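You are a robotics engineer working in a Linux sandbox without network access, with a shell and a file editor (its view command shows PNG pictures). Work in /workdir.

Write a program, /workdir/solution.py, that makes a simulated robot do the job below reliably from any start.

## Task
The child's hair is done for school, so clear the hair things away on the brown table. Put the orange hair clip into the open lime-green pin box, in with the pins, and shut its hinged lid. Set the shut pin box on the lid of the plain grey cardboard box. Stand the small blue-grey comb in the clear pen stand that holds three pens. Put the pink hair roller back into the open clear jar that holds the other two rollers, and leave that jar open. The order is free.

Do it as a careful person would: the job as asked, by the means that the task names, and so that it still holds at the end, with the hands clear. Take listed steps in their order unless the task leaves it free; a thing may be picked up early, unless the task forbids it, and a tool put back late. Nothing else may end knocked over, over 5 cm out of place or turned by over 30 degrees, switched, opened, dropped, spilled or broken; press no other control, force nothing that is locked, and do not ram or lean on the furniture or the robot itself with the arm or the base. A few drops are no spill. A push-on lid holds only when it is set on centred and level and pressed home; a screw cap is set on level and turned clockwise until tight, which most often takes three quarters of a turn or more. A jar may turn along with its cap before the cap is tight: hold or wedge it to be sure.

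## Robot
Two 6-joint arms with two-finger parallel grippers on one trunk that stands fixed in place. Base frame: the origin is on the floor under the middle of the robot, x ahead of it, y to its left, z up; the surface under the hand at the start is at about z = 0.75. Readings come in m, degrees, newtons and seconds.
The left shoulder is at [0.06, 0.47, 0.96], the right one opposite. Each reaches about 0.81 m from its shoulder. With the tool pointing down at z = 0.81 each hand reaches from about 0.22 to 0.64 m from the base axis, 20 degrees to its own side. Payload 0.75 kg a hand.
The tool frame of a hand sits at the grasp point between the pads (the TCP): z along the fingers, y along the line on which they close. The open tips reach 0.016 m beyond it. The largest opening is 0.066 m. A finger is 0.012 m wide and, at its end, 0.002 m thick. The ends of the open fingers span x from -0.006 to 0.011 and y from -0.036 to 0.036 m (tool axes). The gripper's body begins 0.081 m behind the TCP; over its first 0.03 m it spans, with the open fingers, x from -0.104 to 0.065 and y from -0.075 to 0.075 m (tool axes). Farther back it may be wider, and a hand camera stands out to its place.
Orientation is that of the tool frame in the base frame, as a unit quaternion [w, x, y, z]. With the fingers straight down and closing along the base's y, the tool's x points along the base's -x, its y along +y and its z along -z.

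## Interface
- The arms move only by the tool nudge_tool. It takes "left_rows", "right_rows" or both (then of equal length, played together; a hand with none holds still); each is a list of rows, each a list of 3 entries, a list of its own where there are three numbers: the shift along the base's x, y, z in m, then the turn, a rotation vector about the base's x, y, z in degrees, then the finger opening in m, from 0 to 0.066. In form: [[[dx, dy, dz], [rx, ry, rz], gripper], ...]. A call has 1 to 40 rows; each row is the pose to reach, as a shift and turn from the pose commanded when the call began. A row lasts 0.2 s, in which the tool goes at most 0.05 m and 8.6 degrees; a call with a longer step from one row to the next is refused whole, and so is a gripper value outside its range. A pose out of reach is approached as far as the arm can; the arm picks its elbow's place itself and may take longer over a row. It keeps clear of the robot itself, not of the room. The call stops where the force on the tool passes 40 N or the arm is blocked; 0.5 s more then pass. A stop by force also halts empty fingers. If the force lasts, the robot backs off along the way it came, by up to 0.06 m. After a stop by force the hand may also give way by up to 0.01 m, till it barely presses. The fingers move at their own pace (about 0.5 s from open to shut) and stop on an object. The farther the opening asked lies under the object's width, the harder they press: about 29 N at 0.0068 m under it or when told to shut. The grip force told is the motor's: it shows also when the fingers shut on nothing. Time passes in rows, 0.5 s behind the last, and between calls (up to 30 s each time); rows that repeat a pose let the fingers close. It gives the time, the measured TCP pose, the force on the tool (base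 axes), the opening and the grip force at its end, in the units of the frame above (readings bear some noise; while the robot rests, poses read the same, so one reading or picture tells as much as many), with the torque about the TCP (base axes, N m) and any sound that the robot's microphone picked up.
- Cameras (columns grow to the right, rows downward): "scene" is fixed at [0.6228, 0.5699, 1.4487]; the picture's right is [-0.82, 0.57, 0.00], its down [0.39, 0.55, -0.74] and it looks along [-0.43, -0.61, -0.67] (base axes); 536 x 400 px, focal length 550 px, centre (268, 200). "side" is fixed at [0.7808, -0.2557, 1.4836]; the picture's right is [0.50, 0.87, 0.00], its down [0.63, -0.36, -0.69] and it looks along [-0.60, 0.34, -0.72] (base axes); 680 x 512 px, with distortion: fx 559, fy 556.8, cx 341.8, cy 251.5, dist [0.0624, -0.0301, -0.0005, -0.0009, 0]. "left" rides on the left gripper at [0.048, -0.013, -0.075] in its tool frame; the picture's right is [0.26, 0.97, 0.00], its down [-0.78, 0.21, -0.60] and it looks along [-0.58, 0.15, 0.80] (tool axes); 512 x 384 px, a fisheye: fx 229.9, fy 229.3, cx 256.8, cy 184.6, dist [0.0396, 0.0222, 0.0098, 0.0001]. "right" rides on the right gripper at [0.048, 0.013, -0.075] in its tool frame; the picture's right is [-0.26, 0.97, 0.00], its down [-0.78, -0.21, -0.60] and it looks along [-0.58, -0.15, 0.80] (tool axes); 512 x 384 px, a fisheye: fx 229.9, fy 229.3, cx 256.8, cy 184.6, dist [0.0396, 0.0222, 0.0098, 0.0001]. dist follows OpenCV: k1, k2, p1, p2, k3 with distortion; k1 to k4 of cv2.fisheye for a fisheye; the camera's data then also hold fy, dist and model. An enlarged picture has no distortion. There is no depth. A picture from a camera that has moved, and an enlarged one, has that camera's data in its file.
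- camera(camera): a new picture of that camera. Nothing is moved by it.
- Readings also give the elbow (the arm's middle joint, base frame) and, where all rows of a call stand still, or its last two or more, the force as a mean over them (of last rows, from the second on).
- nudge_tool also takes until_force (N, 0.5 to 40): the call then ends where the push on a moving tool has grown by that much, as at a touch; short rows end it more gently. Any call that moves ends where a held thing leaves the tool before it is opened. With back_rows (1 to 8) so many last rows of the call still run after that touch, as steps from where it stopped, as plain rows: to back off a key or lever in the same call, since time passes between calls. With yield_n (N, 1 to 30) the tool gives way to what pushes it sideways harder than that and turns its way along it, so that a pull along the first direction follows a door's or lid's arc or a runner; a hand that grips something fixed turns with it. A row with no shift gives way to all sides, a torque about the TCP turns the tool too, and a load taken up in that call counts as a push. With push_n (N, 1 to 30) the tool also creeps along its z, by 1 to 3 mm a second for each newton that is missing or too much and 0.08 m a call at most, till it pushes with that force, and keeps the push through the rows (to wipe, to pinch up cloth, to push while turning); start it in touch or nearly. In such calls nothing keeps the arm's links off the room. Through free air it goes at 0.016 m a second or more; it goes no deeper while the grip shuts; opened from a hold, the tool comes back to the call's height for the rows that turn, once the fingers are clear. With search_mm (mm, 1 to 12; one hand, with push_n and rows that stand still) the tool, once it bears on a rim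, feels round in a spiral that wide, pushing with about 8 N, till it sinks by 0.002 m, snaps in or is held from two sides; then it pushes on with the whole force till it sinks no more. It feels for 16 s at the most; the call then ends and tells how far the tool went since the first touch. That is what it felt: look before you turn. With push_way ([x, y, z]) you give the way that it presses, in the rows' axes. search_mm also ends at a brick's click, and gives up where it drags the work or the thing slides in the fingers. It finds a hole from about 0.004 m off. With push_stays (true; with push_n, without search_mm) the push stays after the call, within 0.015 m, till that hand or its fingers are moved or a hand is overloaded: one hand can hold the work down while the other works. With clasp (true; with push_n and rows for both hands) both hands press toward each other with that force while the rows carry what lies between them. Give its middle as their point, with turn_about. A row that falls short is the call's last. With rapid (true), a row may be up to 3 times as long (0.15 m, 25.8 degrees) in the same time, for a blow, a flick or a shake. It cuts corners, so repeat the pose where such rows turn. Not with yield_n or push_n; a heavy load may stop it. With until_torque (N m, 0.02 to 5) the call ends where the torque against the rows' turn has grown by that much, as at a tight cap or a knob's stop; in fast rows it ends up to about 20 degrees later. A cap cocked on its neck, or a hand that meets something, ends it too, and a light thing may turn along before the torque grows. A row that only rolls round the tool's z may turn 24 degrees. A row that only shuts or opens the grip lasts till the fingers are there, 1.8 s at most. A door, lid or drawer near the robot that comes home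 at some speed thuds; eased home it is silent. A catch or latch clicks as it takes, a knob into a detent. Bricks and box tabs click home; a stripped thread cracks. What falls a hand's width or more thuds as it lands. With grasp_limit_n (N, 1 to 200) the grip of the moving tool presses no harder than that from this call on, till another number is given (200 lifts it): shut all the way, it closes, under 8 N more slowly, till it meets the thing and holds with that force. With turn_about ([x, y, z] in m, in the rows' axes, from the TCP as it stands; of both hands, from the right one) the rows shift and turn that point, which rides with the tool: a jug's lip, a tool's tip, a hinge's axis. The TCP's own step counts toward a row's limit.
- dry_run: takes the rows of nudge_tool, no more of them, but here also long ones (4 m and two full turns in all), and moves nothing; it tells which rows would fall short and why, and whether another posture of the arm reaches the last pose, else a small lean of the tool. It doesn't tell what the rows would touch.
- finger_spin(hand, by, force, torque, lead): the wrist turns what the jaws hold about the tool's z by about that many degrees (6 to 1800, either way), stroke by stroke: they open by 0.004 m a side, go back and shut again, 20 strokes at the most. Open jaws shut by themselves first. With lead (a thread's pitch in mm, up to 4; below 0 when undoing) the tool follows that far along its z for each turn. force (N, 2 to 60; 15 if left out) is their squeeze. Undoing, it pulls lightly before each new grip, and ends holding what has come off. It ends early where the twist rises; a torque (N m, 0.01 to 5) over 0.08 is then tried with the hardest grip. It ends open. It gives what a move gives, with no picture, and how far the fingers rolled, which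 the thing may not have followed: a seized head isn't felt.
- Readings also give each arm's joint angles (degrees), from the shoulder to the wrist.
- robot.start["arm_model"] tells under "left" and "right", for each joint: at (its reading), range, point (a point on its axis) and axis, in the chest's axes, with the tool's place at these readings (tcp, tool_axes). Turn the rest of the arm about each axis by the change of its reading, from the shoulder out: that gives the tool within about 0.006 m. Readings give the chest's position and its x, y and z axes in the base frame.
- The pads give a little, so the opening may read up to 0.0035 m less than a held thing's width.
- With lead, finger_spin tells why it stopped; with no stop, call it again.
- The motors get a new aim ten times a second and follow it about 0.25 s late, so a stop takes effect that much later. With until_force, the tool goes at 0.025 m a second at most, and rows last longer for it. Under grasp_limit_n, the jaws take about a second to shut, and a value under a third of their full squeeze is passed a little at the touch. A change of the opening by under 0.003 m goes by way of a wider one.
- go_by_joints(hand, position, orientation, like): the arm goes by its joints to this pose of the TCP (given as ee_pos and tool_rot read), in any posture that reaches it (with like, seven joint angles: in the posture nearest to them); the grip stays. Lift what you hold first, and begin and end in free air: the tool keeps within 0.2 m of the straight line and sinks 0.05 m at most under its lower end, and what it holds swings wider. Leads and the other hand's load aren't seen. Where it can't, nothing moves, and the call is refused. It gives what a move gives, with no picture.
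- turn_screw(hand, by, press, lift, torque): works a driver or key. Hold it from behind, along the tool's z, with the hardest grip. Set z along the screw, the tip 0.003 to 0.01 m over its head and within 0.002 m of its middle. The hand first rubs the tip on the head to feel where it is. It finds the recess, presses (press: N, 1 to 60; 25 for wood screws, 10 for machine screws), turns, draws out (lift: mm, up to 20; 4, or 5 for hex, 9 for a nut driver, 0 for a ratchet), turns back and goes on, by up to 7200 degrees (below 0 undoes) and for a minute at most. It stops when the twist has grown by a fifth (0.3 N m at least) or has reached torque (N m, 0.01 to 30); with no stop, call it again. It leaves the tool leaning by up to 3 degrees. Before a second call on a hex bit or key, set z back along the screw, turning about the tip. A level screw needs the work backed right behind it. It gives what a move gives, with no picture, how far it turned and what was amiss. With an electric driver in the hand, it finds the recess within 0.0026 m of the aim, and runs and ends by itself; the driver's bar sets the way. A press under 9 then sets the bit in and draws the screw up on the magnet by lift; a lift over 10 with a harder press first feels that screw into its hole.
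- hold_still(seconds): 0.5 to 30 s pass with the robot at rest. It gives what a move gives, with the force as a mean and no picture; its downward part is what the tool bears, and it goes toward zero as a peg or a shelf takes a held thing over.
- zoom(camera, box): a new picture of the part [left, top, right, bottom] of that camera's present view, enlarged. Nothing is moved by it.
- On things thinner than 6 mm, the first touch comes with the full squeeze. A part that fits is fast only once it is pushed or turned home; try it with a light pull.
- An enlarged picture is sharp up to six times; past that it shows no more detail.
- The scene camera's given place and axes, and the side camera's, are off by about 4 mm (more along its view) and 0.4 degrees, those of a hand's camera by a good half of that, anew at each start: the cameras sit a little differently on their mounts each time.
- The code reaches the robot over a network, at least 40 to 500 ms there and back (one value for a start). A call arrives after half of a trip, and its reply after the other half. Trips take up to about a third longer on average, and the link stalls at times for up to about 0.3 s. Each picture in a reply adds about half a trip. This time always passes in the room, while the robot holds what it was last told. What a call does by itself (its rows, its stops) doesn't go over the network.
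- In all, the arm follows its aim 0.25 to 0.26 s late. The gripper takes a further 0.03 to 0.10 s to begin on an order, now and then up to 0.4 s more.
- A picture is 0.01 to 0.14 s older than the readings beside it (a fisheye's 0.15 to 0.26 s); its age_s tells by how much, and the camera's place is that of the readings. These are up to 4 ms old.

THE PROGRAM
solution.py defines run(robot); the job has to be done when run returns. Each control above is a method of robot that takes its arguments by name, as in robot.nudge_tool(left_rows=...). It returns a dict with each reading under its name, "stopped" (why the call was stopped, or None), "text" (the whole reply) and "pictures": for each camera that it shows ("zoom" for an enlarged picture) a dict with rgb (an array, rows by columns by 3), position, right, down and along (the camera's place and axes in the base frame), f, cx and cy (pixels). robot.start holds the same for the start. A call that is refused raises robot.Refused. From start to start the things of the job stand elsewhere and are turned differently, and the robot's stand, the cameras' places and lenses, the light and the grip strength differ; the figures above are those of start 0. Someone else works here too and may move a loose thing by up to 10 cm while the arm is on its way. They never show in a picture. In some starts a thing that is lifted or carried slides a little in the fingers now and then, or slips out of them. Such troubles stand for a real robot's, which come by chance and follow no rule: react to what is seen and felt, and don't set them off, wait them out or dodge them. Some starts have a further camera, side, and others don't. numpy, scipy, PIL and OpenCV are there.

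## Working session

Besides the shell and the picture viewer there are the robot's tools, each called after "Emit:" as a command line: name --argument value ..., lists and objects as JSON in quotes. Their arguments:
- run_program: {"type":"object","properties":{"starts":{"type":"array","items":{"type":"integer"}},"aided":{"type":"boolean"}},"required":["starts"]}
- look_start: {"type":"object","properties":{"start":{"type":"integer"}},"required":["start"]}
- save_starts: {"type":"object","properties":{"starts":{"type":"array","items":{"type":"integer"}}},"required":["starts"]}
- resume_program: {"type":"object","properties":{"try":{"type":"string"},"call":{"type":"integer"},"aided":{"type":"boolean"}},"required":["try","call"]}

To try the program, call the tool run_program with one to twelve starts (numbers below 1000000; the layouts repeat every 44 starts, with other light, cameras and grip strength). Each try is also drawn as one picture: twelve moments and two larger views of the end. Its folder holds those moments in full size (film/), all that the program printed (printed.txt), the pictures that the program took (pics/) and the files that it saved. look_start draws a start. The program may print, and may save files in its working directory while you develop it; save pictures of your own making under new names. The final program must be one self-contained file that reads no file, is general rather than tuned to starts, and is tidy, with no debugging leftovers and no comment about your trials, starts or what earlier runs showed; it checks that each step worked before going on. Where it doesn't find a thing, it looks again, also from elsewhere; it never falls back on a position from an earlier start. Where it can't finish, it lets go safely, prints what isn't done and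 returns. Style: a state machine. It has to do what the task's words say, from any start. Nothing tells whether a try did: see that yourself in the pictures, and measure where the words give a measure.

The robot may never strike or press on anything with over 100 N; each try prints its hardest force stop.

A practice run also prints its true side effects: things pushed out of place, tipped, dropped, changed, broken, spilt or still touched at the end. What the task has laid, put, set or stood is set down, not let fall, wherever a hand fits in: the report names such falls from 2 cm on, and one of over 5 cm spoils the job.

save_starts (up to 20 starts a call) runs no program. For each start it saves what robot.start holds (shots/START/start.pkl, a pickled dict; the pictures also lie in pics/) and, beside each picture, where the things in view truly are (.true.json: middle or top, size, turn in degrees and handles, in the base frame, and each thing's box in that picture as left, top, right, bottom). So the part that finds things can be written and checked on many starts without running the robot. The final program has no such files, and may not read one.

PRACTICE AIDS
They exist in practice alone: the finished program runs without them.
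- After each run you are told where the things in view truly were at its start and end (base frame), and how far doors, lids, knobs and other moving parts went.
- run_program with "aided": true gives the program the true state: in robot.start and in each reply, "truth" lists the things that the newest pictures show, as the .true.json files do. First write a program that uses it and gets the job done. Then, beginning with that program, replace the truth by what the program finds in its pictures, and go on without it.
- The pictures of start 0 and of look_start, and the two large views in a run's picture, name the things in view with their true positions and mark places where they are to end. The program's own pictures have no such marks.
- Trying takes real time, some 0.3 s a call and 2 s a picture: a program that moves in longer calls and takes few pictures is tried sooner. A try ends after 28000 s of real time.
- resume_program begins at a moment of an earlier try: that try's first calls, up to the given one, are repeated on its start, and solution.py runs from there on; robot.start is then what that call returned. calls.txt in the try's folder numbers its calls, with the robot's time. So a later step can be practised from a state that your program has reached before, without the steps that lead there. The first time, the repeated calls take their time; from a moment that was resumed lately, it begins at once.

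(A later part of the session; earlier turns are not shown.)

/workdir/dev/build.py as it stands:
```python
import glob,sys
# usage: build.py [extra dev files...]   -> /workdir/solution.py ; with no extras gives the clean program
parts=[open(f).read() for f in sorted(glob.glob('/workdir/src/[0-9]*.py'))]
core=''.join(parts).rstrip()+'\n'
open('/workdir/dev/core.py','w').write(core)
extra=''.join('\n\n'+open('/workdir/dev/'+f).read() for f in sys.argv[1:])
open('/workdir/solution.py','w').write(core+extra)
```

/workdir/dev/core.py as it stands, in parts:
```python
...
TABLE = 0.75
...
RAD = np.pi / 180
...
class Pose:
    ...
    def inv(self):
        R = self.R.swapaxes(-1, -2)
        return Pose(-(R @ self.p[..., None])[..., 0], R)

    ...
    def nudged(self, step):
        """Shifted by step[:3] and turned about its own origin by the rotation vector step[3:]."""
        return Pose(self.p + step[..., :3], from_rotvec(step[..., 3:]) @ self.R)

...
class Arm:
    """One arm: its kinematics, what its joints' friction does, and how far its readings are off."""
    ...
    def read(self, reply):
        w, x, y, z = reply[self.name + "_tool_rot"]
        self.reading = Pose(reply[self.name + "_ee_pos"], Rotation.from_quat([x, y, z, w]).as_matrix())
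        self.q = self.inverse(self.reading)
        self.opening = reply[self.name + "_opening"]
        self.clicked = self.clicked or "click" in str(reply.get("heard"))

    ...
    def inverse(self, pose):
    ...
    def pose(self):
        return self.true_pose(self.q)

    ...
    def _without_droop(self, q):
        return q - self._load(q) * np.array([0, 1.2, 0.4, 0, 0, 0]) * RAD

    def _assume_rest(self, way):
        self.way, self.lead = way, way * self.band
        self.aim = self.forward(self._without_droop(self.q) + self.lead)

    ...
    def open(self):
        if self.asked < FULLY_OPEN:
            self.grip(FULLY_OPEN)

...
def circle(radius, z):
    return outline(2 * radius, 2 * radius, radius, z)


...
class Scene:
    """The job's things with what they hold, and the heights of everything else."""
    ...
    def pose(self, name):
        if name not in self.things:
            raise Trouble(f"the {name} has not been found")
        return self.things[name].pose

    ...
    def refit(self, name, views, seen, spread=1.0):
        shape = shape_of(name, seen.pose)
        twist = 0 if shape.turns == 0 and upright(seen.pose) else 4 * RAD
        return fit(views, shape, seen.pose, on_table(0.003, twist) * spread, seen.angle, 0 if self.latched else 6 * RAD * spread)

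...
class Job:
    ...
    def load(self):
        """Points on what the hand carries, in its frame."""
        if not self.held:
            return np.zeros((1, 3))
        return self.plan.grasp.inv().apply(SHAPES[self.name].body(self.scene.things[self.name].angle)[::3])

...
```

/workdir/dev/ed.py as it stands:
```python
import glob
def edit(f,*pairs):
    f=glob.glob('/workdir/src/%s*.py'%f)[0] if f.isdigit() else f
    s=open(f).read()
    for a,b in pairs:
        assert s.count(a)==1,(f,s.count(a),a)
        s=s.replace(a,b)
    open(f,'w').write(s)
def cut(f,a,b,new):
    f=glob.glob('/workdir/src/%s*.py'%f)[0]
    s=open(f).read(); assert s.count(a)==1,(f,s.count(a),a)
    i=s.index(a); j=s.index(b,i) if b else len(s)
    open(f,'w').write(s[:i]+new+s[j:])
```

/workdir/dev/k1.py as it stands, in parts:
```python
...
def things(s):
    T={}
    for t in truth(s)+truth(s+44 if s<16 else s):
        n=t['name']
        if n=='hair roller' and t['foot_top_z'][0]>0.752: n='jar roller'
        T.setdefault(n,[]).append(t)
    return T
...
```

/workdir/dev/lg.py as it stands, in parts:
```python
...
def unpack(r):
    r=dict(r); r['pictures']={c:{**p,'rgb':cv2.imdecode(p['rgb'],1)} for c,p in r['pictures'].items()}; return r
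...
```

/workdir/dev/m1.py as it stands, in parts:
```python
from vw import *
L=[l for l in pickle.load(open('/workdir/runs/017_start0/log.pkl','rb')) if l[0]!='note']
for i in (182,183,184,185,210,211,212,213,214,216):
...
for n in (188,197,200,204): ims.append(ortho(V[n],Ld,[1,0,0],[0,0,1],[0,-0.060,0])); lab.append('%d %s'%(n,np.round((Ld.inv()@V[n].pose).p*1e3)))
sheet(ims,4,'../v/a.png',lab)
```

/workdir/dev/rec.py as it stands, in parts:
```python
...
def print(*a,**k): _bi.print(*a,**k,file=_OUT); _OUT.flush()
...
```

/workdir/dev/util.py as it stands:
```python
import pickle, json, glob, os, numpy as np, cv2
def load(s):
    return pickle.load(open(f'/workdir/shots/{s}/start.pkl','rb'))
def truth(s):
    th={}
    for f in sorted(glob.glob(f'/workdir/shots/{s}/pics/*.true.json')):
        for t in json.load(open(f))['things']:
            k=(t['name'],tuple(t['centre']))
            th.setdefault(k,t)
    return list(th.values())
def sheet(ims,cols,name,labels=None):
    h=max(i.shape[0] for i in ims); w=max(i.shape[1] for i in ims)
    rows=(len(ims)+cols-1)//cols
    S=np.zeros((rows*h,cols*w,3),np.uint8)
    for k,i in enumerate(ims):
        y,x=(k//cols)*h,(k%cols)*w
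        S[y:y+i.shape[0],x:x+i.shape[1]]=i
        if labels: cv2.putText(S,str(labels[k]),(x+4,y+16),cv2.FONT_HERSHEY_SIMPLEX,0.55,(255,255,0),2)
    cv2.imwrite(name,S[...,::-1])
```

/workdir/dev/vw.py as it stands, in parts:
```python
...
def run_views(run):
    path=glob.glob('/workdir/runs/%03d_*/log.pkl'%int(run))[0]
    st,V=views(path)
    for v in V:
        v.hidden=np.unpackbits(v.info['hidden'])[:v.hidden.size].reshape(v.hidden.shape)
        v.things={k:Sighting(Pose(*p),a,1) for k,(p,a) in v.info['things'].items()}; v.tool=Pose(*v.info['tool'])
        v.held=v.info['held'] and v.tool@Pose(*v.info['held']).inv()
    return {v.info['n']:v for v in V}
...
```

```bash
cd /workdir/dev; python3 rep.py 23
```

```text
##### 023_start1
      look 5 False 0.41
      look 11 True 0.50
      pin box (629,-176) 107° q0.41 | grey box (595,92) 45° q0.49 | jar (455,34) 0° q0.31 | comb (279,0) 45° q0.33 | clip (498,-212) -15° q0.37 | roller (549,-129) 0° q0.40
  roller>None r 8.5 t12/12
      placing None (400,-79,52) tilt 12 az -0 cam up 1.9s
      look 33 False 0.36
  roller>jar l 5.1 t24/24
      look 53 True 0.52
      look 58 True 0.49
      look 60 True 0.52
  pin box>None r 7.8 t20/20
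      lowered #90 err [3.2 0.6 3.1] 0.8°
      >> #90-91 pin box [0. 0. 4.] yaw 109.0 109.0 tilt 7
      placing None (434,-102,16) tilt 21 az 83 cam dn 0.6s
  clip>pin box r 3.7 t15/15
      >> #113-114 orange hair clip [-17. 24. 0.] yaw 165.0 169.0 tilt 0
      >> #114-115 orange hair clip [-13. 20. 0.] yaw 169.0 171.0 tilt 0
      follow clip #116 [-28.6 43.4] 6.2° q0.38
  clip>pin box r 3.3 t10/10
      look 124 True 0.50
      look 135 False 0.38
      >> #138-139 pin box [ 1. -5. 0.] yaw 156.0 155.0 tilt 0
      follow pin box #147 [ 1.8 -6.1] -0.4° q0.47 lid 102.7
  pin box>None r 0.5 t15
      >> #161-162 orange hair clip [-3. -1. 1.] yaw -161.0 -161.0 tilt 5
      >> #161-162 pin box [-3. 0. 0.] yaw 155.0 155.0 tilt 0
  pin box>grey box l 4.9 t35/35
      look 173 True 0.47
      look 177 True 0.51
      look 182 True 0.52
      look 184 False 0.44
      confirm grey box False [ 0.8 -0.3] q0.17
      !! stopped 190 stopped in row 5 (left hand): the force on the tool passed its limit at 40 N (the readings are from after the stop); the commanded pose is now the measured one
      Trouble: the left arm stopped: stopped in row 5 (left hand): the force on the tool passed its limit at 40 N (the readings are from after the stop); the commanded pose is now the measured one
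      !! stopped 193 stopped in row 5 (left hand): the force on the tool passed its limit at 40 N (the readings are from after the stop); the commanded pose is now the measured one
      Trouble: the left arm stopped: stopped in row 5 (left hand): the force on the tool passed its limit at 40 N (the readings are from after the stop); the commanded pose is now the measured one
      placing None (383,-90,14) tilt 35 az -28 cam up 0.6s
      !! stopped 196 stopped in row 6 (left hand): the force on the tool passed its limit at 40 N (the readings are from after the stop); the commanded pose is now the measured one
      Trouble: the left arm stopped: stopped in row 6 (left hand): the force on the tool passed its limit at 40 N (the readings are from after the stop); the commanded pose is now the measured one
      placing None (383,-90,14) tilt 35 az -28 cam up 0.6s
      !! stopped 199 stopped in row 5 (left hand): the force on the tool passed its limit at 40 N (the readings are from after the stop); the commanded pose is now the measured one
      Trouble: the left arm stopped: stopped in row 5 (left hand): the force on the tool passed its limit at 40 N (the readings are from after the stop); the commanded pose is now the measured one
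      Not done: stand the comb in the pen stand
      Not done: set the pin box on the grey box
      real 347 s, cpu 51 s, calls 200
##### 023_start3
      look 10 False 0.00
  roller>jar l 6.2 t24/24
  comb>stand l 2.9 t5/75
      !! stopped 66 stopped in row 1 (left hand): the force on the tool passed its limit at 40 N (the readings are from after the stop); the commanded pose is now the measured one
      look 67 True 0.52
      stowed comb False
      Trouble: the comb is not seen in its place
      look 96 False 0.00
      follow comb #102 [1.3 5.8] -8.6° q0.23
      pin box (618,-66) -124° q0.47 | grey box (593,165) 45° q0.49 | jar (450,108) 0° q0.47 | stand (373,216) 45° q0.40 | comb (368,201) 36° q0.23 | clip (499,-166) -65° q0.37
  comb>stand l 3.1 t50/50
  comb>stand l 2.7 t20/20
      follow comb #109 [5.2 4.2] 3.9° q0.37
  comb>stand l 3.1 t50/50
      follow comb #112 [4.6 4.1] -2.3° q0.36
  comb>stand l 5.3 t50/50
      >> #122-123 fine comb [4. 1. 1.] yaw -44.0 -46.0 tilt 162
      >> #122-123 pen stand [3. 3. 0.] yaw -45.0 -46.0 tilt 0
      Trouble: the fingers did not close on the comb
      look 134 False 0.00
      follow comb #141 LOST [0. 0.] 0.0° q0.26
      stowed comb False
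      pin box (617,-66) -124° q0.47 | grey box (593,165) 45° q0.52 | jar (451,107) 0° q0.38 | stand (376,218) 44° q0.44 | clip (499,-165) -66° q0.34
  clip>pin box r 6.7 t26/37
      hold #164 SLID 11.0 q 0.15 0.19 0.20 [-0.9 -0.5 3.3] -2.9°
      lowered #169 err [-1. -1.2 -2.9] 0.3°
  pin box>None r 6.5 t36/36
      placing None (274,112,15) tilt 36 az 90 cam up 0.9s
  pin box>None l 0.7 t15
      >> #219-220 pin box [-3. 1. 0.] yaw -90.0 -90.0 tilt 0
      >> #220-221 orange hair clip [-4. 0. 0.] yaw 91.0 91.0 tilt 13
  pin box>grey box l 4.5 t20/20
      confirm grey box False [0.3 0.4] q0.21
      confirm grey box False [-0.1 0.1] q0.19
      !! stopped 263 stopped in row 7 (left hand): the force on the tool passed its limit at 40 N (the readings are from after the stop); the commanded pose is now the measured one
      Trouble: the left arm stopped: stopped in row 7 (left hand): the force on the tool passed its limit at 40 N (the readings are from after the stop); the commanded pose is now the measured one
      look 272 False 0.00
      follow grey box #278 [-1. 0.2] 0.2° q0.24
      stowed comb False
      pin box (597,164) -45° q0.37 | grey box (593,165) 45° q0.24 | jar (451,108) 0° q0.46 | stand (376,218) 44° q0.44
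  pin box>grey box l 4.4 t25/24
      lowered #295 err [-1.1 -0.3 -2.8] 0.3°
      confirm grey box False [ 1.3 -0.1] q0.21
      confirm grey box False [0.6 0.9] q0.19
      Trouble: no way is seen to stand the comb in the pen stand
      Not done: stand the comb in the pen stand
      real 544 s, cpu 72 s, calls 321
##### 023_start30
  roller>jar l 7.9 t30/30
      lowered #31 err [-3. 1. -9.3] 0.7°
      placing None (395,-53,44) tilt 29 az -61 cam dn 2.3s
      !! stopped 36 stopped in row 10 (left hand): the force on the tool passed its limit at 40 N (the readings are from after the stop); the commanded pose is now the measured one
      Trouble: the left arm stopped: stopped in row 10 (left hand): the force on the tool passed its limit at 40 N (the readings are from after the stop); the commanded pose is now the measured one
      placing None (395,-53,44) tilt 29 az -61 cam dn 2.5s
      !! stopped 39 stopped in row 5 (left hand): the force on the tool passed its limit at 40 N (the readings are from after the stop); the commanded pose is now the measured one
      Trouble: the left arm stopped: stopped in row 5 (left hand): the force on the tool passed its limit at 40 N (the readings are from after the stop); the commanded pose is now the measured one
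      placing None (395,-53,44) tilt 29 az -61 cam dn 2.3s
      lowered #47 err [ 1.6 -1.5 3.8] 0.4°
      follow roller #56 [-2.7 3.2] 0.0° q0.53
  roller>jar l 4.9 t18/18
      >> #74-75 roller jar [ 2. -6. 4.] yaw -45.0 -45.0 tilt 8
      >> #76-77 roller jar [ 2. -2. 1.] yaw -45.0 -45.0 tilt 10
      >> #77-78 roller jar [ 0. -1. -5.] yaw -45.0 -45.0 tilt 0
      >> #80-81 roller jar [0. 3. 0.] yaw -44.0 -43.0 tilt 0
      follow jar #89 [ 3.1 -6. ] 0.0° q0.41
  comb>stand l 2.8 t5/75
      >> #100-101 fine comb [ 3. -3. 1.] yaw -45.0 -46.0 tilt 90
      hold #104 SLID 28.0 q 0.26 0.47 0.43 [-1. 0.6 2.7] 7.1°
      !! stopped 105 stopped in row 8 (left hand): the held thing left the tool; the commanded pose is now the measured one
      Trouble: the left arm stopped: stopped in row 8 (left hand): the held thing left the tool; the commanded pose is now the measured one
      follow comb #123 [10.6 10.6] -5.7° q0.45
      pin box (576,-92) 131° q0.45 | grey box (562,128) 45° q0.49 | jar (426,64) 0° q0.53 | stand (343,177) 45° q0.45 | comb (258,42) 40° q0.45 | clip (512,-185) 79° q0.39
  comb>stand l 3.2 t5/75
      hold #142 SLID 28.2 q 0.29 0.51 0.48 [-0.9 0.3 3.5] 2.8°
  pin box>None r 13.1 t20/20
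      placing None (399,-52,10) tilt 20 az 83 cam up 1.1s
      lowered #181 err [0.7 2.9 3.5] 0.9°
  clip>pin box r 3.7 t5/5
  pin box>None r 0.5 t15
      >> #228-229 orange hair clip [1. 3. 0.] yaw -74.0 -74.0 tilt 0
      >> #229-230 pin box [1. 3. 0.] yaw 151.0 151.0 tilt 0
  pin box>grey box l 4.6 t25/25
      lowered #251 err [-0.2 1.4 -2.8] 0.1°
      confirm grey box False [0.3 0.4] q0.12
      confirm grey box False [-0.2 -0.1] q0.12
      real 455 s, cpu 61 s, calls 279
##### 023_start4
  roller>None r 8.3 t12/12
      placing None (381,-81,49) tilt 12 az 120 cam up 2.5s
  roller>jar l 5.0 t18/18
      >> #70-71 roller jar [ 1. -5. 4.] yaw -45.0 -45.0 tilt 7
      >> #71-72 roller jar [ 0. 0. -4.] yaw -45.0 -47.0 tilt 0
      >> #76-77 roller jar [2. 2. 0.] yaw -47.0 -45.0 tilt 0
      follow jar #85 [ 3.4 -2.7] 0.0° q0.40
  comb>stand l 2.5 t10/70
      look 92 True 0.48
      >> #96-97 fine comb [ 1. -3. 1.] yaw -45.0 -44.0 tilt 90
      look 98 False 0.32
      look 100 True 0.49
  clip>pin box r 4.3 t16/16
      lowered #129 err [ 0.7 -0.6 2.8] 0.4°
      >> #130-131 orange hair clip [ 4. -4. 0.] yaw 41.0 39.0 tilt 3
  pin box>None r 0.6 t30
      lowered #158 err [2.5 2. 4.1] 0.6°
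      >> #158-159 orange hair clip [-5. 10. 0.] yaw -20.0 -21.0 tilt 0
      >> #158-159 pin box [-4. 9. 0.] yaw -153.0 -154.0 tilt 0
      >> #159-160 orange hair clip [-1. 5. 0.] yaw -21.0 -22.0 tilt 0
      >> #159-160 pin box [-1. 5. 0.] yaw -154.0 -155.0 tilt 0
      follow pin box #168 [-4.8 15.4] -2.0° q0.46 lid -0.3
  pin box>None r 9.3 t10/10
      placing None (268,22,8) tilt 10 az 58 cam dn 1.0s
  pin box>grey box l 5.2 t25/25
      lowered #209 err [-0.1 0.4 5.8] 0.4°
      confirm grey box False [-0.4 0.3] q0.14
      confirm grey box False [-1.1 0.8] q0.14
      look 230 False 0.43
      real 380 s, cpu 51 s, calls 235
```

```bash
cd /workdir/dev; cat > calls.py <<'E'
import pickle,sys,glob,numpy as np
np.set_printoptions(suppress=True,precision=1,linewidth=220)
def calls(run):
    L=pickle.load(open(glob.glob('/workdir/runs/%s/log.pkl'%run)[0],'rb')); return [l for l in L if l[0]!='note']
if __name__=='__main__':
  C=calls(sys.argv[1])
  for i in eval(sys.argv[2]):
    n,k,r=C[i]
    for h in('left','right'):
        if h+'_rows' in k:
            rows=k[h+'_rows']; print(i,h[0],len(rows),'last',np.array(rows[-1][0])*1e3,np.array(rows[-1][1]),'p',np.array(r[h+'_ee_pos'])*1e3,'F',r[h+'_wrist_force'],'q',np.delete(np.array(r[h+'_joint angles']),2),'STOP' if r['stopped'] else '')
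E
python3 calls.py 023_start1 'range(184,200)'; python3 calls.py 023_start3 '[62,63,64,65,66,68,258,259,260,261,262,263,264]';  python3 calls.py 023_start30 'range(22,48)'; python3 -c "
from calls import *
m=calls('023_start1')[0][2]['arm_model']['left']; print(m['range'],m['at'])"
```

```text
185 l 18 last [187.8 201.5  53.6] [ 0.8 -0.4 11.9] p [573.9 109.6 884.8] F [0.9, -2.0, 3.4] q [  38.7   40.2   69.5  -18.5   39.4 -139.5] 
186 l 3 last [ -3.6  -1.6 -17.2] [0.4 0.6 0.2] p [571.  109.9 870.7] F [4.4, -3.3, 6.1] q [  39.    41.1   70.5  -19.7   38.3 -137.7] 
188 l 16 last [93.2  2.  20.9] [-0.8 -1.  -1.3] p [661.3 109.6 882.3] F [-31.1, 20.1, -1.5] q [  33.2   61.9   28.2   -9.6   57.2 -154.1] 
190 l 16 last [-92.   -3.    8.7] [-0.5 -0.6  0.6] p [656.1 110.8 874.4] F [-29.1, 19.8, -2.8] q [  33.4   60.3   32.7  -10.1   55.1 -153.2] STOP
191 l 3 last [0. 0. 0.] [0 0 0] p [656.3 111.  873.3] F [-20.0, 13.5, 0.5] q [  33.4   60.4   32.6  -10.1   55.1 -153.2] 
193 l 15 last [-84.7  -3.2   7.1] [-0.6 -0.8  0.8] p [648.1 112.6 860.8] F [-30.3, 19.9, -0.6] q [  33.9   58.8   37.9  -11.6   52.7 -151.2] STOP
194 l 3 last [0. 0. 0.] [0 0 0] p [648.8 113.  860.4] F [-29.3, 19.4, -1.1] q [  33.9   59.    37.7  -11.5   52.8 -151.3] 
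196 l 18 last [-269.4 -189.4  -63.5] [  0.5   0.8 -14.6] p [632.3  97.8 870.1] F [-27.2, 20.1, -1.7] q [  35.9   57.9   37.4  -11.9   55.7 -150.6] STOP
197 l 3 last [0. 0. 0.] [0 0 0] p [632.3  97.4 872.1] F [-26.5, 18.9, -2.3] q [  35.9   57.9   37.   -11.8   55.9 -150.6] 
199 l 16 last [-253.3 -174.6  -72.4] [ -0.5  -0.3 -13.8] p [601.4  66.3 861. ] F [-25.3, 23.3, -0.6] q [  40.    56.6   41.6  -13.8   53.9 -146.8] STOP
62 l 4 last [  0.1   2.2 -19.2] [-0.1  0.5  0.5] p [309.4  99.  775.4] F [2.6, -4.8, 6.1] q [ 54.   35.1  96.    6.3  49.3 -84.3] 
63 l 2 last [ 4.9 -5.5 -4.1] [-0.7 -0.6  0.5] p [309.9  98.8 767.4] F [-9.4, 11.5, 5.1] q [ 54.   36.2  95.8   6.3  48.5 -84.2] 
64 l 1 last [-3.7  5.9 -8. ] [ 0.7  0.5 -0.4] p [311.8  97.9 765.8] F [1.5, -5.2, 11.7] q [ 53.8  36.4  95.8   6.5  47.9 -84.6] 
65 l 1 last [-2.7  0.4 -5.5] [ 0.5 -0.1 -0.2] p [312.   97.8 765.8] F [6.6, -6.9, 19.8] q [ 53.9  36.4  95.8   6.2  47.7 -84.2] 
66 l 3 last [0. 0. 0.] [0 0 0] p [308.5 101.1 765.5] F [-3.6, 6.0, -1.3] q [ 54.1  36.1  96.3   5.8  48.2 -83.8] STOP
68 l 6 last [ 3.6 -7.5 55.7] [-1.7 -1.5  0. ] p [310.3  98.6 806.2] F [-2.0, 2.9, -10.0] q [ 54.2  31.5  95.2   5.   53.5 -82.8] 
258 l 3 last [0. 0. 0.] [0 0 0] p [584.8 183.1 836.8] F [-9.3, 4.7, -1.7] q [ 26.9  44.4  66.9   7.1  49.6 159.9] 
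259 l 4 last [ 9.6 -4.4 47.7] [-1.2 -3.2  0.4] p [585.3 182.  845.5] F [0.0, -0.7, -8.9] q [ 27.   44.   65.6   6.8  51.6 160.4] 
260 l 2 last [-0.5  0.2 17.7] [-0.  0.  0.] p [585.4 181.5 863.6] F [-3.5, 0.8, -9.5] q [ 27.   42.8  64.3   6.7  54.  160.6] 
261 l 27 last [ -8.1 -17.1  14. ] [  32.9  -11.8 -100.6] p [581.6 162.3 904.9] F [-22.6, 14.8, -4.1] q [31.2 51.8 37.6 -2.1 81.1 63.3] 
263 l 28 last [ 5.2 22.5 11.1] [  18.5  -11.  -109.1] p [580.3 164.7 897. ] F [-14.3, 8.2, -3.9] q [30.9 51.7 39.3 -1.5 80.1 49.7] STOP
264 l 4 last [-1.4  0.5 31.6] [ 0.4  0.7 -0.2] p [580.4 166.1 934.8] F [-30.2, 18.9, -6.9] q [30.9 52.  31.4 -1.8 87.6 50.1] 
22 l 3 last [0. 0. 0.] [0 0 0] p [328.1 171.1 969.5] F [9.6, -8.8, -0.8] q [46.4  8.7 96.6  3.5 72.5 61.5] 
23 l 13 last [ 173.3 -209.7  -69.7] [ -7.1 -34.8 -55.1] p [498.8 -34.7 904.4] F [-18.8, 21.4, 0.1] q [48.9 48.9 48.4  0.5 50.7  6.6] 
25 l 3 last [0. 0. 0.] [0 0 0] p [499.6 -36.1 905.8] F [-8.4, 9.2, 1.2] q [48.9 49.2 47.8  0.4 50.8  6.4] 
26 l 4 last [ 19.6 -17.1 -36.9] [ 0.3  0.7 -0.2] p [517.4 -54.6 867. ] F [-25.1, 26.5, -0.3] q [48.6 60.8 32.7  1.1 54.7  5.9] 
27 l 3 last [  0.6   1.3 -20.9] [0.8 0.1 0. ] p [517.8 -53.9 848.2] F [-11.4, 13.1, 4.3] q [48.6 62.8 32.   1.1 54.3  5.8] 
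29 l 3 last [ -1.5  -3.3 -14.7] [-0.5 -0.3  0.1] p [519.6 -55.  831.2] F [5.1, -4.4, 4.7] q [48.6 64.  33.1  0.8 51.5  5.9] 
30 l 1 last [-0.6  0.3 -5.7] [-0.1  0.1  0.2] p [519.5 -55.5 827.2] F [7.6, -7.3, 3.9] q [48.7 64.1 33.7  0.4 50.6  6.8] 
31 l 1 last [ 1.5  2.6 -5.7] [-0.1  0.2 -0.3] p [516.2 -53.7 812.2] F [13.1, -15.0, 1.2] q [48.8 64.3 35.8  0.7 48.9  6.1] 
32 l 3 last [0. 0. 0.] [0 0 0] p [516.5 -53.1 812.8] F [-19.7, 23.0, 0.8] q [48.6 64.2 35.9  1.2 48.9  5.6] 
34 l 6 last [ 2.4 -2.4 62.1] [-2.2 -1.4 -0.5] p [517.  -53.2 847.3] F [5.6, -6.5, -7.3] q [48.4 61.8 34.2  1.8 52.7  5.3] 
36 l 26 last [-125.7    7.1  -27.1] [  2.9   0.7 -14. ] p [489.5 -39.6 865.3] F [-23.3, 26.9, -1.6] q [49.1 60.3 31.1  2.8 66.1  3.1] STOP
37 l 3 last [0. 0. 0.] [0 0 0] p [490.2 -39.5 865.6] F [-22.7, 24.4, -0.8] q [49.1 60.4 30.9  2.8 66.2  3.1] 
39 l 17 last [-94.3  -8.2  -6.1] [ -7.1  -6.2 -10.9] p [481.2 -41.4 852.2] F [-21.6, 25.2, -1.0] q [49.7 58.9 36.4  3.2 62.4  2.2] STOP
40 l 3 last [0. 0. 0.] [0 0 0] p [482.4 -40.4 851.5] F [-22.1, 25.1, -1.0] q [49.5 59.1 35.9  3.2 62.7  2.2] 
42 l 15 last [-86.4  -5.7   7. ] [-7.2 -6.2 -9.7] p [395.6 -41.9 836.1] F [14.5, -20.9, -5.4] q [55.5 42.1 74.3  6.6 34.4 -4.9] 
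43 l 2 last [ 1.2 -3.5  7.3] [-1.5 -1.  -0.4] p [396.6 -46.  842.2] F [11.3, -15.0, -5.3] q [55.5 41.6 74.4  7.6 33.2 -6.6] 
45 l 3 last [  0.5   1.8 -39.2] [1.6 1.  0.7] p [398.8 -47.7 832.8] F [0.1, -0.1, 5.6] q [55.5 42.7 74.7  7.6 31.  -6.5] 
46 l 3 last [ -0.4   1.  -15. ] [0.6 0.5 0.2] p [398.8 -45.7 815.9] F [-9.5, 14.5, 3.4] q [55.5 44.3 75.1  7.3 29.7 -5.5] 
47 l 1 last [ 2.4 -5.   4.5] [-0.6 -0.9 -0.7] p [399.7 -47.8 817.6] F [-11.5, 17.1, 4.5] q [55.5 44.4 74.4  7.4 30.  -6.6] 
[[-175.0, 175.0], [-104.0, 70.0], [0.0, 0.0], [2.0, 178.0], [-175.0, 175.0], [-105.0, 126.0], [-175.0, 175.0]] [54.5, 29.71, 0.0, 54.11, 0.02, 97.09, 54.37]
```

```bash
cd /workdir/dev; python3 build.py >/dev/null; cat > fr.py <<'E'
from core import *
from calls import calls
from lg import unpack
import sys
np.set_printoptions(suppress=True,precision=2,linewidth=220)
class R: pass
def series(run,h):
    C=calls(run); r=R(); r.start=unpack(C[0][2]); arm=Arm(r,h); aim=arm.aim; out=[]
    for i,(n,k,rep) in enumerate(C):
        if h+'_rows' not in k: continue
        rows=k[h+'_rows']; q0=arm.q; a0=arm.inverse(aim)
        A=aim.nudged(np.array([np.r_[x[0],np.array(x[1])*RAD] for x in rows])); aim=A[len(rows)-1]; arm.read(rep)
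        if rep['stopped']: arm._assume_rest(np.zeros(6)); aim=arm.aim; out.append(None); continue
        out.append(dict(i=i,q0=q0,q=arm.q,a0=a0,path=arm.inverse(A),n=len(rows),droop=arm.q-arm._without_droop(arm.q),F=rep[h+'_wrist_force']))
    return arm,out
if __name__=='__main__':
  for run in('017_start0','023_start1','023_start3','023_start4','023_start30'):
    for h in('left','right'):
        arm,S=series(run,h)
        if None in S: S=S[:S.index(None)]
        s='%s %s n%d crook %.1f '%(run,h[0],len(S),arm.crook/RAD)
        for j in range(6):
            L={1:[],-1:[]}
            for d in S:
                p=np.r_[d['a0'][j],d['path'][:,j]]; dq=d['q'][j]-d['q0'][j]
                if abs(dq)>0.5*RAD and (np.sign(np.diff(p)[-3:])==np.sign(dq)).all(): L[int(np.sign(dq))].append((p[-1]-d['q'][j]+d['droop'][j])/RAD)
            if L[1] and L[-1]: s+='| %.2f±%.2f '%((np.median(L[1])-np.median(L[-1]))/2,(np.std(L[1])+np.std(L[-1]))/2)
        print(s)
  arm,S=series('023_start30','left')
  for d in S:
    if d and 20<d['i']<33: print(d['i'],d['n'],'daim',(d['path'][-1]-d['a0'])/RAD,'dq',(d['q']-d['q0'])/RAD,'lead',(d['path'][-1]-d['q']+d['droop'])/RAD)
  arm,S=series('023_start4','left')
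  for d in S:
    if d and 202<d['i']<211: print(d['i'],d['n'],'daim',(d['path'][-1]-d['a0'])/RAD,'dq',(d['q']-d['q0'])/RAD,'lead',(d['path'][-1]-d['q']+d['droop'])/RAD)
E
python3 fr.py
```

```text
017_start0 l n142 crook 11.2 | 0.12±0.11 | 1.22±0.24 | 0.45±0.30 | 0.29±0.45 | 0.56±0.55 | 0.19±0.43 
017_start0 r n48 crook 11.2 | 0.20±0.12 | 1.21±0.16 | 0.32±0.19 | 0.20±0.30 | 0.28±0.25 | 0.19±0.30 
023_start1 l n45 crook 11.2 | 0.28±0.04 | 1.32±0.14 | 0.47±0.27 | 0.09±0.28 | 0.08±0.24 | 0.10±0.20 
023_start1 r n98 crook 11.2 | 0.08±0.11 | 1.21±0.26 | 0.41±0.44 | 0.11±0.42 | 0.26±0.47 | 0.05±0.41 
023_start3 l n42 crook 11.2 | 0.14±0.06 | 1.17±0.19 | 0.56±0.47 | 0.04±0.18 | 0.37±0.22 | 0.17±0.30 
023_start3 r n62 crook 11.2 | 0.13±0.04 | 1.25±0.12 | 0.40±0.25 | 0.33±0.25 | 0.16±0.21 | 0.39±0.38 
023_start4 l n88 crook 11.2 | 0.22±0.12 | 1.20±0.24 | 0.39±0.49 | 0.14±0.30 | 0.30±0.69 | 0.18±0.24 
023_start4 r n90 crook 11.2 | 0.09±0.11 | 1.14±0.24 | 0.13±0.54 | 0.19±0.35 | 0.16±0.45 | 0.13±0.29 
023_start30 l n17 crook 11.2 | 1.47±0.27 | 0.85±0.51 | 0.14±0.00 | 0.47±0.33 | 0.22±0.10 
023_start30 r n71 crook 11.2 | 0.03±0.06 | 1.18±0.33 | 0.17±0.67 | 0.23±0.15 | 0.20±0.59 | 0.22±0.30 
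22 3 daim [0. 0. 0. 0. 0. 0.] dq [-0.08 -0.14  0.15  0.1  -0.08 -0.11] lead [-0.08 -0.51  0.05  0.01 -0.05 -0.23]
23 13 daim [ -2.46  42.29 -49.69   3.07 -21.77  55.25] dq [ -2.41  40.32 -48.24   2.95 -21.83  55.01] lead [-0.12  2.11 -1.39  0.13  0.    0.01]
25 3 daim [0. 0. 0. 0. 0. 0.] dq [-0.01  0.22 -0.6  -0.08  0.13  0.29] lead [-0.11  1.89 -0.79  0.21 -0.12 -0.28]
26 4 daim [  0.47  12.48 -17.37  -0.72   5.58   0.71] dq [  0.22  11.67 -15.27  -0.47   3.98   0.3 ] lead [ 0.14  2.81 -2.89 -0.04  1.48  0.13]
27 3 daim [-0.02  1.27  1.25  0.5  -1.83 -0.01] dq [ 0.05  1.83 -0.32  0.06 -0.65  0.07] lead [ 0.07  2.25 -1.32  0.41  0.3   0.05]
29 3 daim [-0.32  0.58  1.87  0.22 -3.04 -0.53] dq [-0.02  1.16  1.15  0.27 -2.86  0.  ] lead [-0.23  1.68 -0.6   0.36  0.11 -0.48]
30 1 daim [-0.02 -0.04  1.19 -0.01 -1.19 -0.3 ] dq [-0.11  0.28  0.25  0.35 -0.63 -0.89] lead [-0.14  1.37  0.34 -0.   -0.44  0.11]
31 1 daim [ 0.37 -0.02  1.12 -0.64 -1.04  0.86] dq [-0.06  0.27  2.14 -0.25 -1.76  0.62] lead [ 0.28  1.07 -0.69 -0.4   0.28  0.35]
32 3 daim [0. 0. 0. 0. 0. 0.] dq [ 0.14 -0.16  0.21 -0.43 -0.05  0.34] lead [ 0.14  1.24 -0.9   0.03  0.33  0.01]
203 3 daim [0. 0. 0. 0. 0. 0.] dq [-0.01  0.16 -0.24 -0.    0.09  0.01] lead [ 0.06  1.76 -1.06  0.36  0.5   0.74]
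204 4 daim [ 2.41 -3.56 10.82  0.78 -8.83 -0.38] dq [ 2.19 -0.98  9.89  0.87 -8.36 -0.01] lead [ 0.28 -0.86 -0.15  0.28  0.02  0.38]
205 2 daim [-0.04  2.77  0.58 -0.04 -1.74 -0.64] dq [ 0.05  0.27  0.26 -0.03 -1.62 -0.17] lead [ 0.19  1.64  0.17  0.27 -0.09 -0.09]
207 4 daim [-0.5   2.12  0.64  0.08 -2.1  -1.  ] dq [-0.19  2.17  0.42  0.08 -1.67 -0.86] lead [-0.12  1.59  0.38  0.27 -0.52 -0.23]
208 2 daim [-0.03  0.77  0.24  0.04 -1.23 -0.41] dq [ 0.03  0.78 -0.14 -0.11 -0.55 -0.13] lead [-0.18  1.59  0.76  0.42 -1.21 -0.51]
209 1 daim [-0.06  0.41  0.37  0.17 -1.08 -0.42] dq [-0.01  0.04 -0.03 -0.   -0.   -0.01] lead [-0.23  1.96  1.16  0.59 -2.28 -0.92]
210 3 daim [0. 0. 0. 0. 0. 0.] dq [-0.3  -0.12  0.39  0.63 -0.46 -0.34] lead [ 0.06  2.08  0.77 -0.04 -1.82 -0.58]
```

```bash
cd /workdir/dev; cat > fr2.py <<'E'
from fr import *
D=[]
for run in('017_start0','023_start1','023_start3','023_start4','023_start30'):
    for h in('left','right'):
        arm,S=series(run,h)
        S=[d for d in S]
        for a,b in zip(S,S[1:]):
            if a and b and np.abs(b['path'][-1]-b['a0']).max()>1e-4: D.append((run,h,a,b))
img=np.full((600,1500,3),255,np.uint8)
cols={'017_start0':(0,0,0),'023_start1':(255,0,0),'023_start3':(0,160,0),'023_start4':(0,0,255),'023_start30':(255,0,255)}
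for c,j in enumerate((1,2,4)):
  for r,sg in enumerate((1,-1)):
    x0,y0=c*500+30,r*300+150
    cv2.line(img,(x0,y0),(x0+450,y0),(150,150,150)); 
    for t in range(5): cv2.line(img,(x0+t*100,y0-100),(x0+t*100,y0+100),(220,220,220))
    for t in(-1,1): cv2.line(img,(x0,y0+t*100),(x0+450,y0+t*100),(220,220,220))
    cv2.putText(img,'j%d dir %d'%(j,sg),(x0,y0-125),0,0.5,(0,0,0))
    for run,h,a,b in D:
        da=(b['path'][-1]-b['a0'])[j]/RAD; pa=(a['q']-a['q0'])[j]/RAD
        last=np.diff(np.r_[a['a0'][j],a['path'][:,j]])[-1]
        if np.sign(da)==sg and pa*sg>0.3 and last*sg>0 and abs(da)<4.5 and b['n']<7:
            dq=(b['q']-b['q0'])[j]/RAD
            cv2.circle(img,(int(x0+abs(da)*100),int(y0-(da-dq)*sg*100)),3,cols[run],-1)
cv2.imwrite('../v/a.png',img[...,::-1])
E
python3 fr2.py
```

```text
(no output)
```

View /workdir/v/a.png

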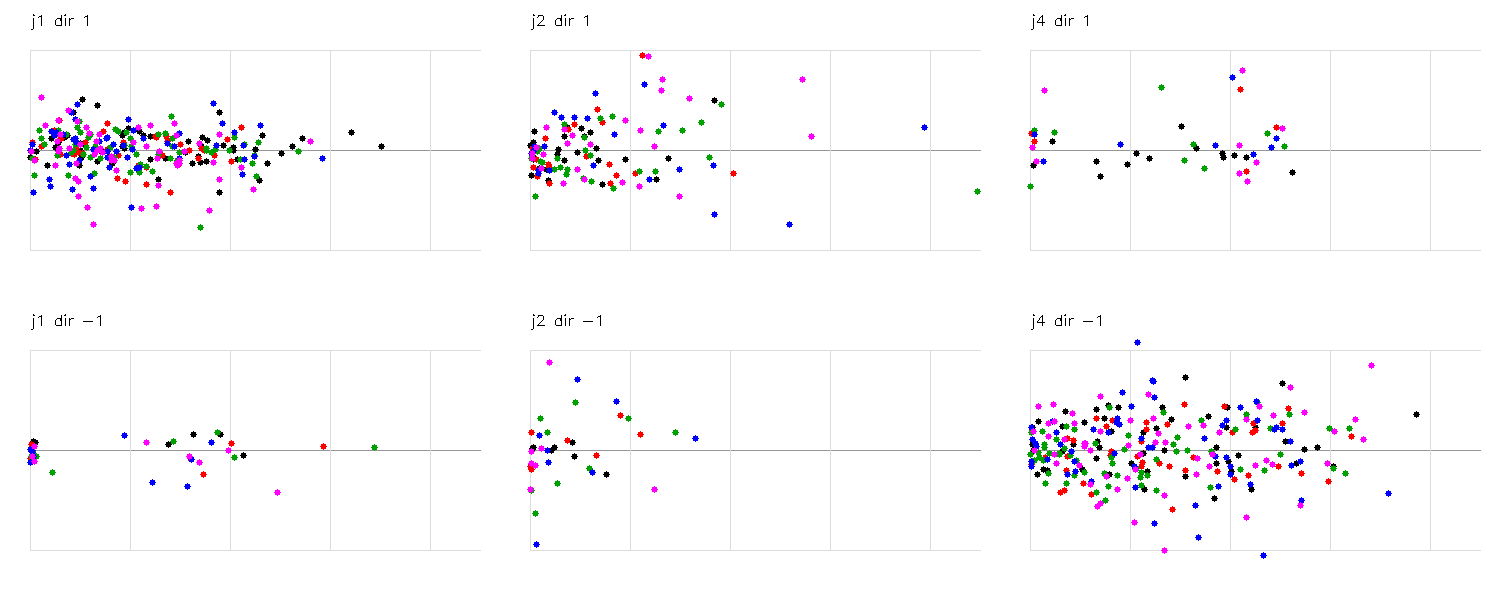

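```bash
cd /workdir/dev; python3 - <<'E'
from ed import *
edit('vw.py',("path=glob.glob('/workdir/runs/%03d_*/log.pkl'%int(run))[0]","path=glob.glob('/workdir/runs/%s/log.pkl'%(run if '_' in str(run) else '%03d_*'%int(run)))[0]"))
E
cat > g1.py <<'E'
from vw import *
from calls import calls
np.set_printoptions(precision=1)
for run in sys.argv[1:]:
    V=run_views(run); C=calls(run); print(run)
    ks=sorted(V)
    for a,n in zip(ks,ks[1:]):
        v=V[n]; k=C[n-1][1]; rows=k.get(v.info['hand']+'_rows')
        if rows and rows[-1][2]==0 and v.held is None:
            name=v.info['name']; S=v.things[name]; sc=Scene(); sc.latched=S.angle==0; s=sc.refit(name,[v],S,1.5)
            c=np.zeros((1,3)); 
            lens=v.tool.inv()@v.pose
            def rel(P): # thing's centre line in the hand frame
                return (v.tool.inv()@P).p[1]*1e3
            h=v.info['hand']; 
            print(' ',n,name,h[0],'ok',v.info['ok'],V[a].info['ok'],'y before %.1f after %.1f'%(rel(S.pose),rel(s.pose)),'shift',(s.pose.p-S.pose.p)[:2]*1e3,'q%.2f'%s.quality,'z %.1f'%((v.tool.p[2]-TABLE)*1e3),'lens',lens.p*1e3)
E
python3 g1.py 017_start0 023_start1 023_start3 023_start4 023_start30; grep -n "lowered\|grip" ../runs/023_start4/out.txt | head -30
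```

```text
017_start0
  35 roller l ok True True y before -1.7 after -0.1 shift [-0.9  1.4] q0.62 z 48.0 lens [ 41.3 -11.5 -89.8]
  65 roller l ok True True y before -1.6 after -0.3 shift [-1.7 -0.4] q0.48 z 49.0 lens [ 41.2 -11.7 -89.9]
  110 roller l ok True True y before -1.7 after -0.4 shift [-0.5 -1.4] q0.30 z 51.6 lens [ 41.1 -11.8 -89.9]
  144 comb l ok False True y before -0.8 after 0.3 shift [-0.5 -1.1] q0.39 z 1.2 lens [ 41.2 -11.8 -89.9]
  180 clip r ok True True y before -2.0 after 1.1 shift [-2.8 -1.4] q0.27 z 2.7 lens [ 44.9  12.3 -89. ]
  234 pin box l ok True True y before -1.3 after 4.8 shift [-3.1 -5.7] q0.20 z 8.2 lens [ 41.2 -11.7 -90. ]
023_start1
  28 roller r ok True True y before 0.9 after -0.4 shift [0.1 1.3] q0.22 z 51.9 lens [ 45.8  13.2 -94.2]
  58 roller l ok True True y before 2.5 after 0.9 shift [ 2.5 -3. ] q0.53 z 48.8 lens [ 44.9 -12.4 -89.8]
  92 pin box r ok True True y before 28.4 after 22.5 shift [ 2.7 -5.3] q0.27 z 15.8 lens [ 46.2  13.4 -94.1]
  130 clip r ok True True y before 2.5 after 0.5 shift [ 0.4 -2.1] q0.34 z 1.3 lens [ 46.3  13.4 -94.2]
  182 pin box l ok True True y before 1.9 after 0.6 shift [0.9 1. ] q0.54 z 13.2 lens [ 45.1 -12.4 -89.8]
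023_start3
  33 roller l ok True True y before -1.0 after 0.3 shift [-1.3 -0.1] q0.55 z 50.1 lens [ 45.4 -12.6 -94. ]
  67 comb l ok True True y before 2.3 after 1.8 shift [-0.8 -0.1] q0.49 z 2.1 lens [ 45.5 -12.9 -94. ]
  159 clip r ok True True y before -2.1 after -0.5 shift [1.3 1.1] q0.20 z 5.4 lens [ 43.1  14.3 -90.1]
  191 pin box r ok True True y before 25.3 after 26.2 shift [1.5 0.4] q0.39 z 14.6 lens [ 42.7  14.2 -90.2]
  242 pin box l ok True True y before 2.1 after 1.0 shift [ 1.1 -1.3] q0.51 z 12.5 lens [ 45.8 -13.1 -94. ]
  297 pin box l ok True True y before -1.0 after 0.6 shift [-0.9 -1.4] q0.40 z 72.7 lens [ 45.8 -13.2 -94. ]
023_start4
  33 roller r ok True True y before -1.0 after -0.1 shift [0.9 0.1] q0.36 z 48.7 lens [ 43.1  11.4 -91.3]
  64 roller l ok True True y before 1.1 after 0.5 shift [0.5 0.7] q0.47 z 47.8 lens [ 46.2 -10.5 -93.1]
  98 comb l ok False True y before -2.2 after 1.3 shift [ 1.4 -3.6] q0.50 z 2.9 lens [ 46.3 -10.6 -93.1]
  132 clip r ok True True y before 4.5 after -0.1 shift [ 3.7 -2.8] q0.35 z 4.0 lens [ 43.   11.2 -91.3]
  180 pin box r ok True True y before 1.4 after -0.3 shift [ 2.1 -0.9] q0.37 z 7.3 lens [ 43.2  11.3 -91.4]
  211 pin box l ok True True y before -0.1 after -0.2 shift [-0.   0.2] q0.40 z 17.9 lens [ 46.5 -10.6 -93.2]
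023_start30
  33 roller l ok True True y before 0.9 after 1.7 shift [ 5. -4.] q0.53 z 43.1 lens [ 43.7 -11.8 -90.8]
  68 roller l ok True True y before 2.1 after 0.4 shift [1.6 0.6] q0.46 z 52.3 lens [ 43.6 -11.8 -90.8]
  102 comb l ok True True y before -4.5 after 0.9 shift [ 3.  -4.5] q0.35 z 1.0 lens [ 43.5 -11.8 -90.9]
  137 comb l ok True True y before -0.6 after 0.8 shift [ 0.1 -1.7] q0.46 z 0.8 lens [ 43.5 -11.8 -90.9]
  173 pin box r ok True True y before 32.9 after 31.6 shift [-0.5  1.3] q0.21 z 9.4 lens [ 42.1  11.  -90. ]
  203 clip r ok True True y before 1.1 after 1.1 shift [0.1 0.3] q0.38 z 0.8 lens [ 42.   11.4 -90. ]
  253 pin box l ok True True y before 1.8 after 0.3 shift [0.8 1.3] q0.48 z 8.9 lens [ 43.4 -11.8 -90.8]
10:  lowered #31 err [ 0.2 -1.2 -0.1] 0.2°
11:  grip #32 21.2 z 50.4
16:  lowered #41 err [-1.4 -1.5 -1.3] 0.2°
24:  lowered #62 err [ 0.5  0.6 -1.8] 0.2°
25:  grip #63 20.9 z 49.4
34:  lowered #76 err [ 0.1 -0.9  0.5] 0.1°
46:  lowered #95 err [ 0.1 -0.1  1.8] 0.2°
48:  grip #97 28.2 z 2.6
57:  lowered #109 err [-0.5  1.2  0.3] 0.3°
66:  lowered #129 err [ 0.7 -0.6  2.8] 0.4°
68:  grip #131 11.2 z 5.6
75:  lowered #140 err [0.7 1.3 0.5] 0.3°
83:  lowered #158 err [2.5 2.  4.1] 0.6°
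96:  lowered #178 err [-0.3 -0.6 -1.7] 0.5°
97:  grip #179 56.5 z 8.8
102:  lowered #188 err [0.6 0.8 0.9] 0.3°
110:  lowered #209 err [-0.1  0.4  5.8] 0.4°
111:  grip #210 59.2 z 18.7
122:  lowered #224 err [ 0.4 -1.8  0.8] 0.4°
```

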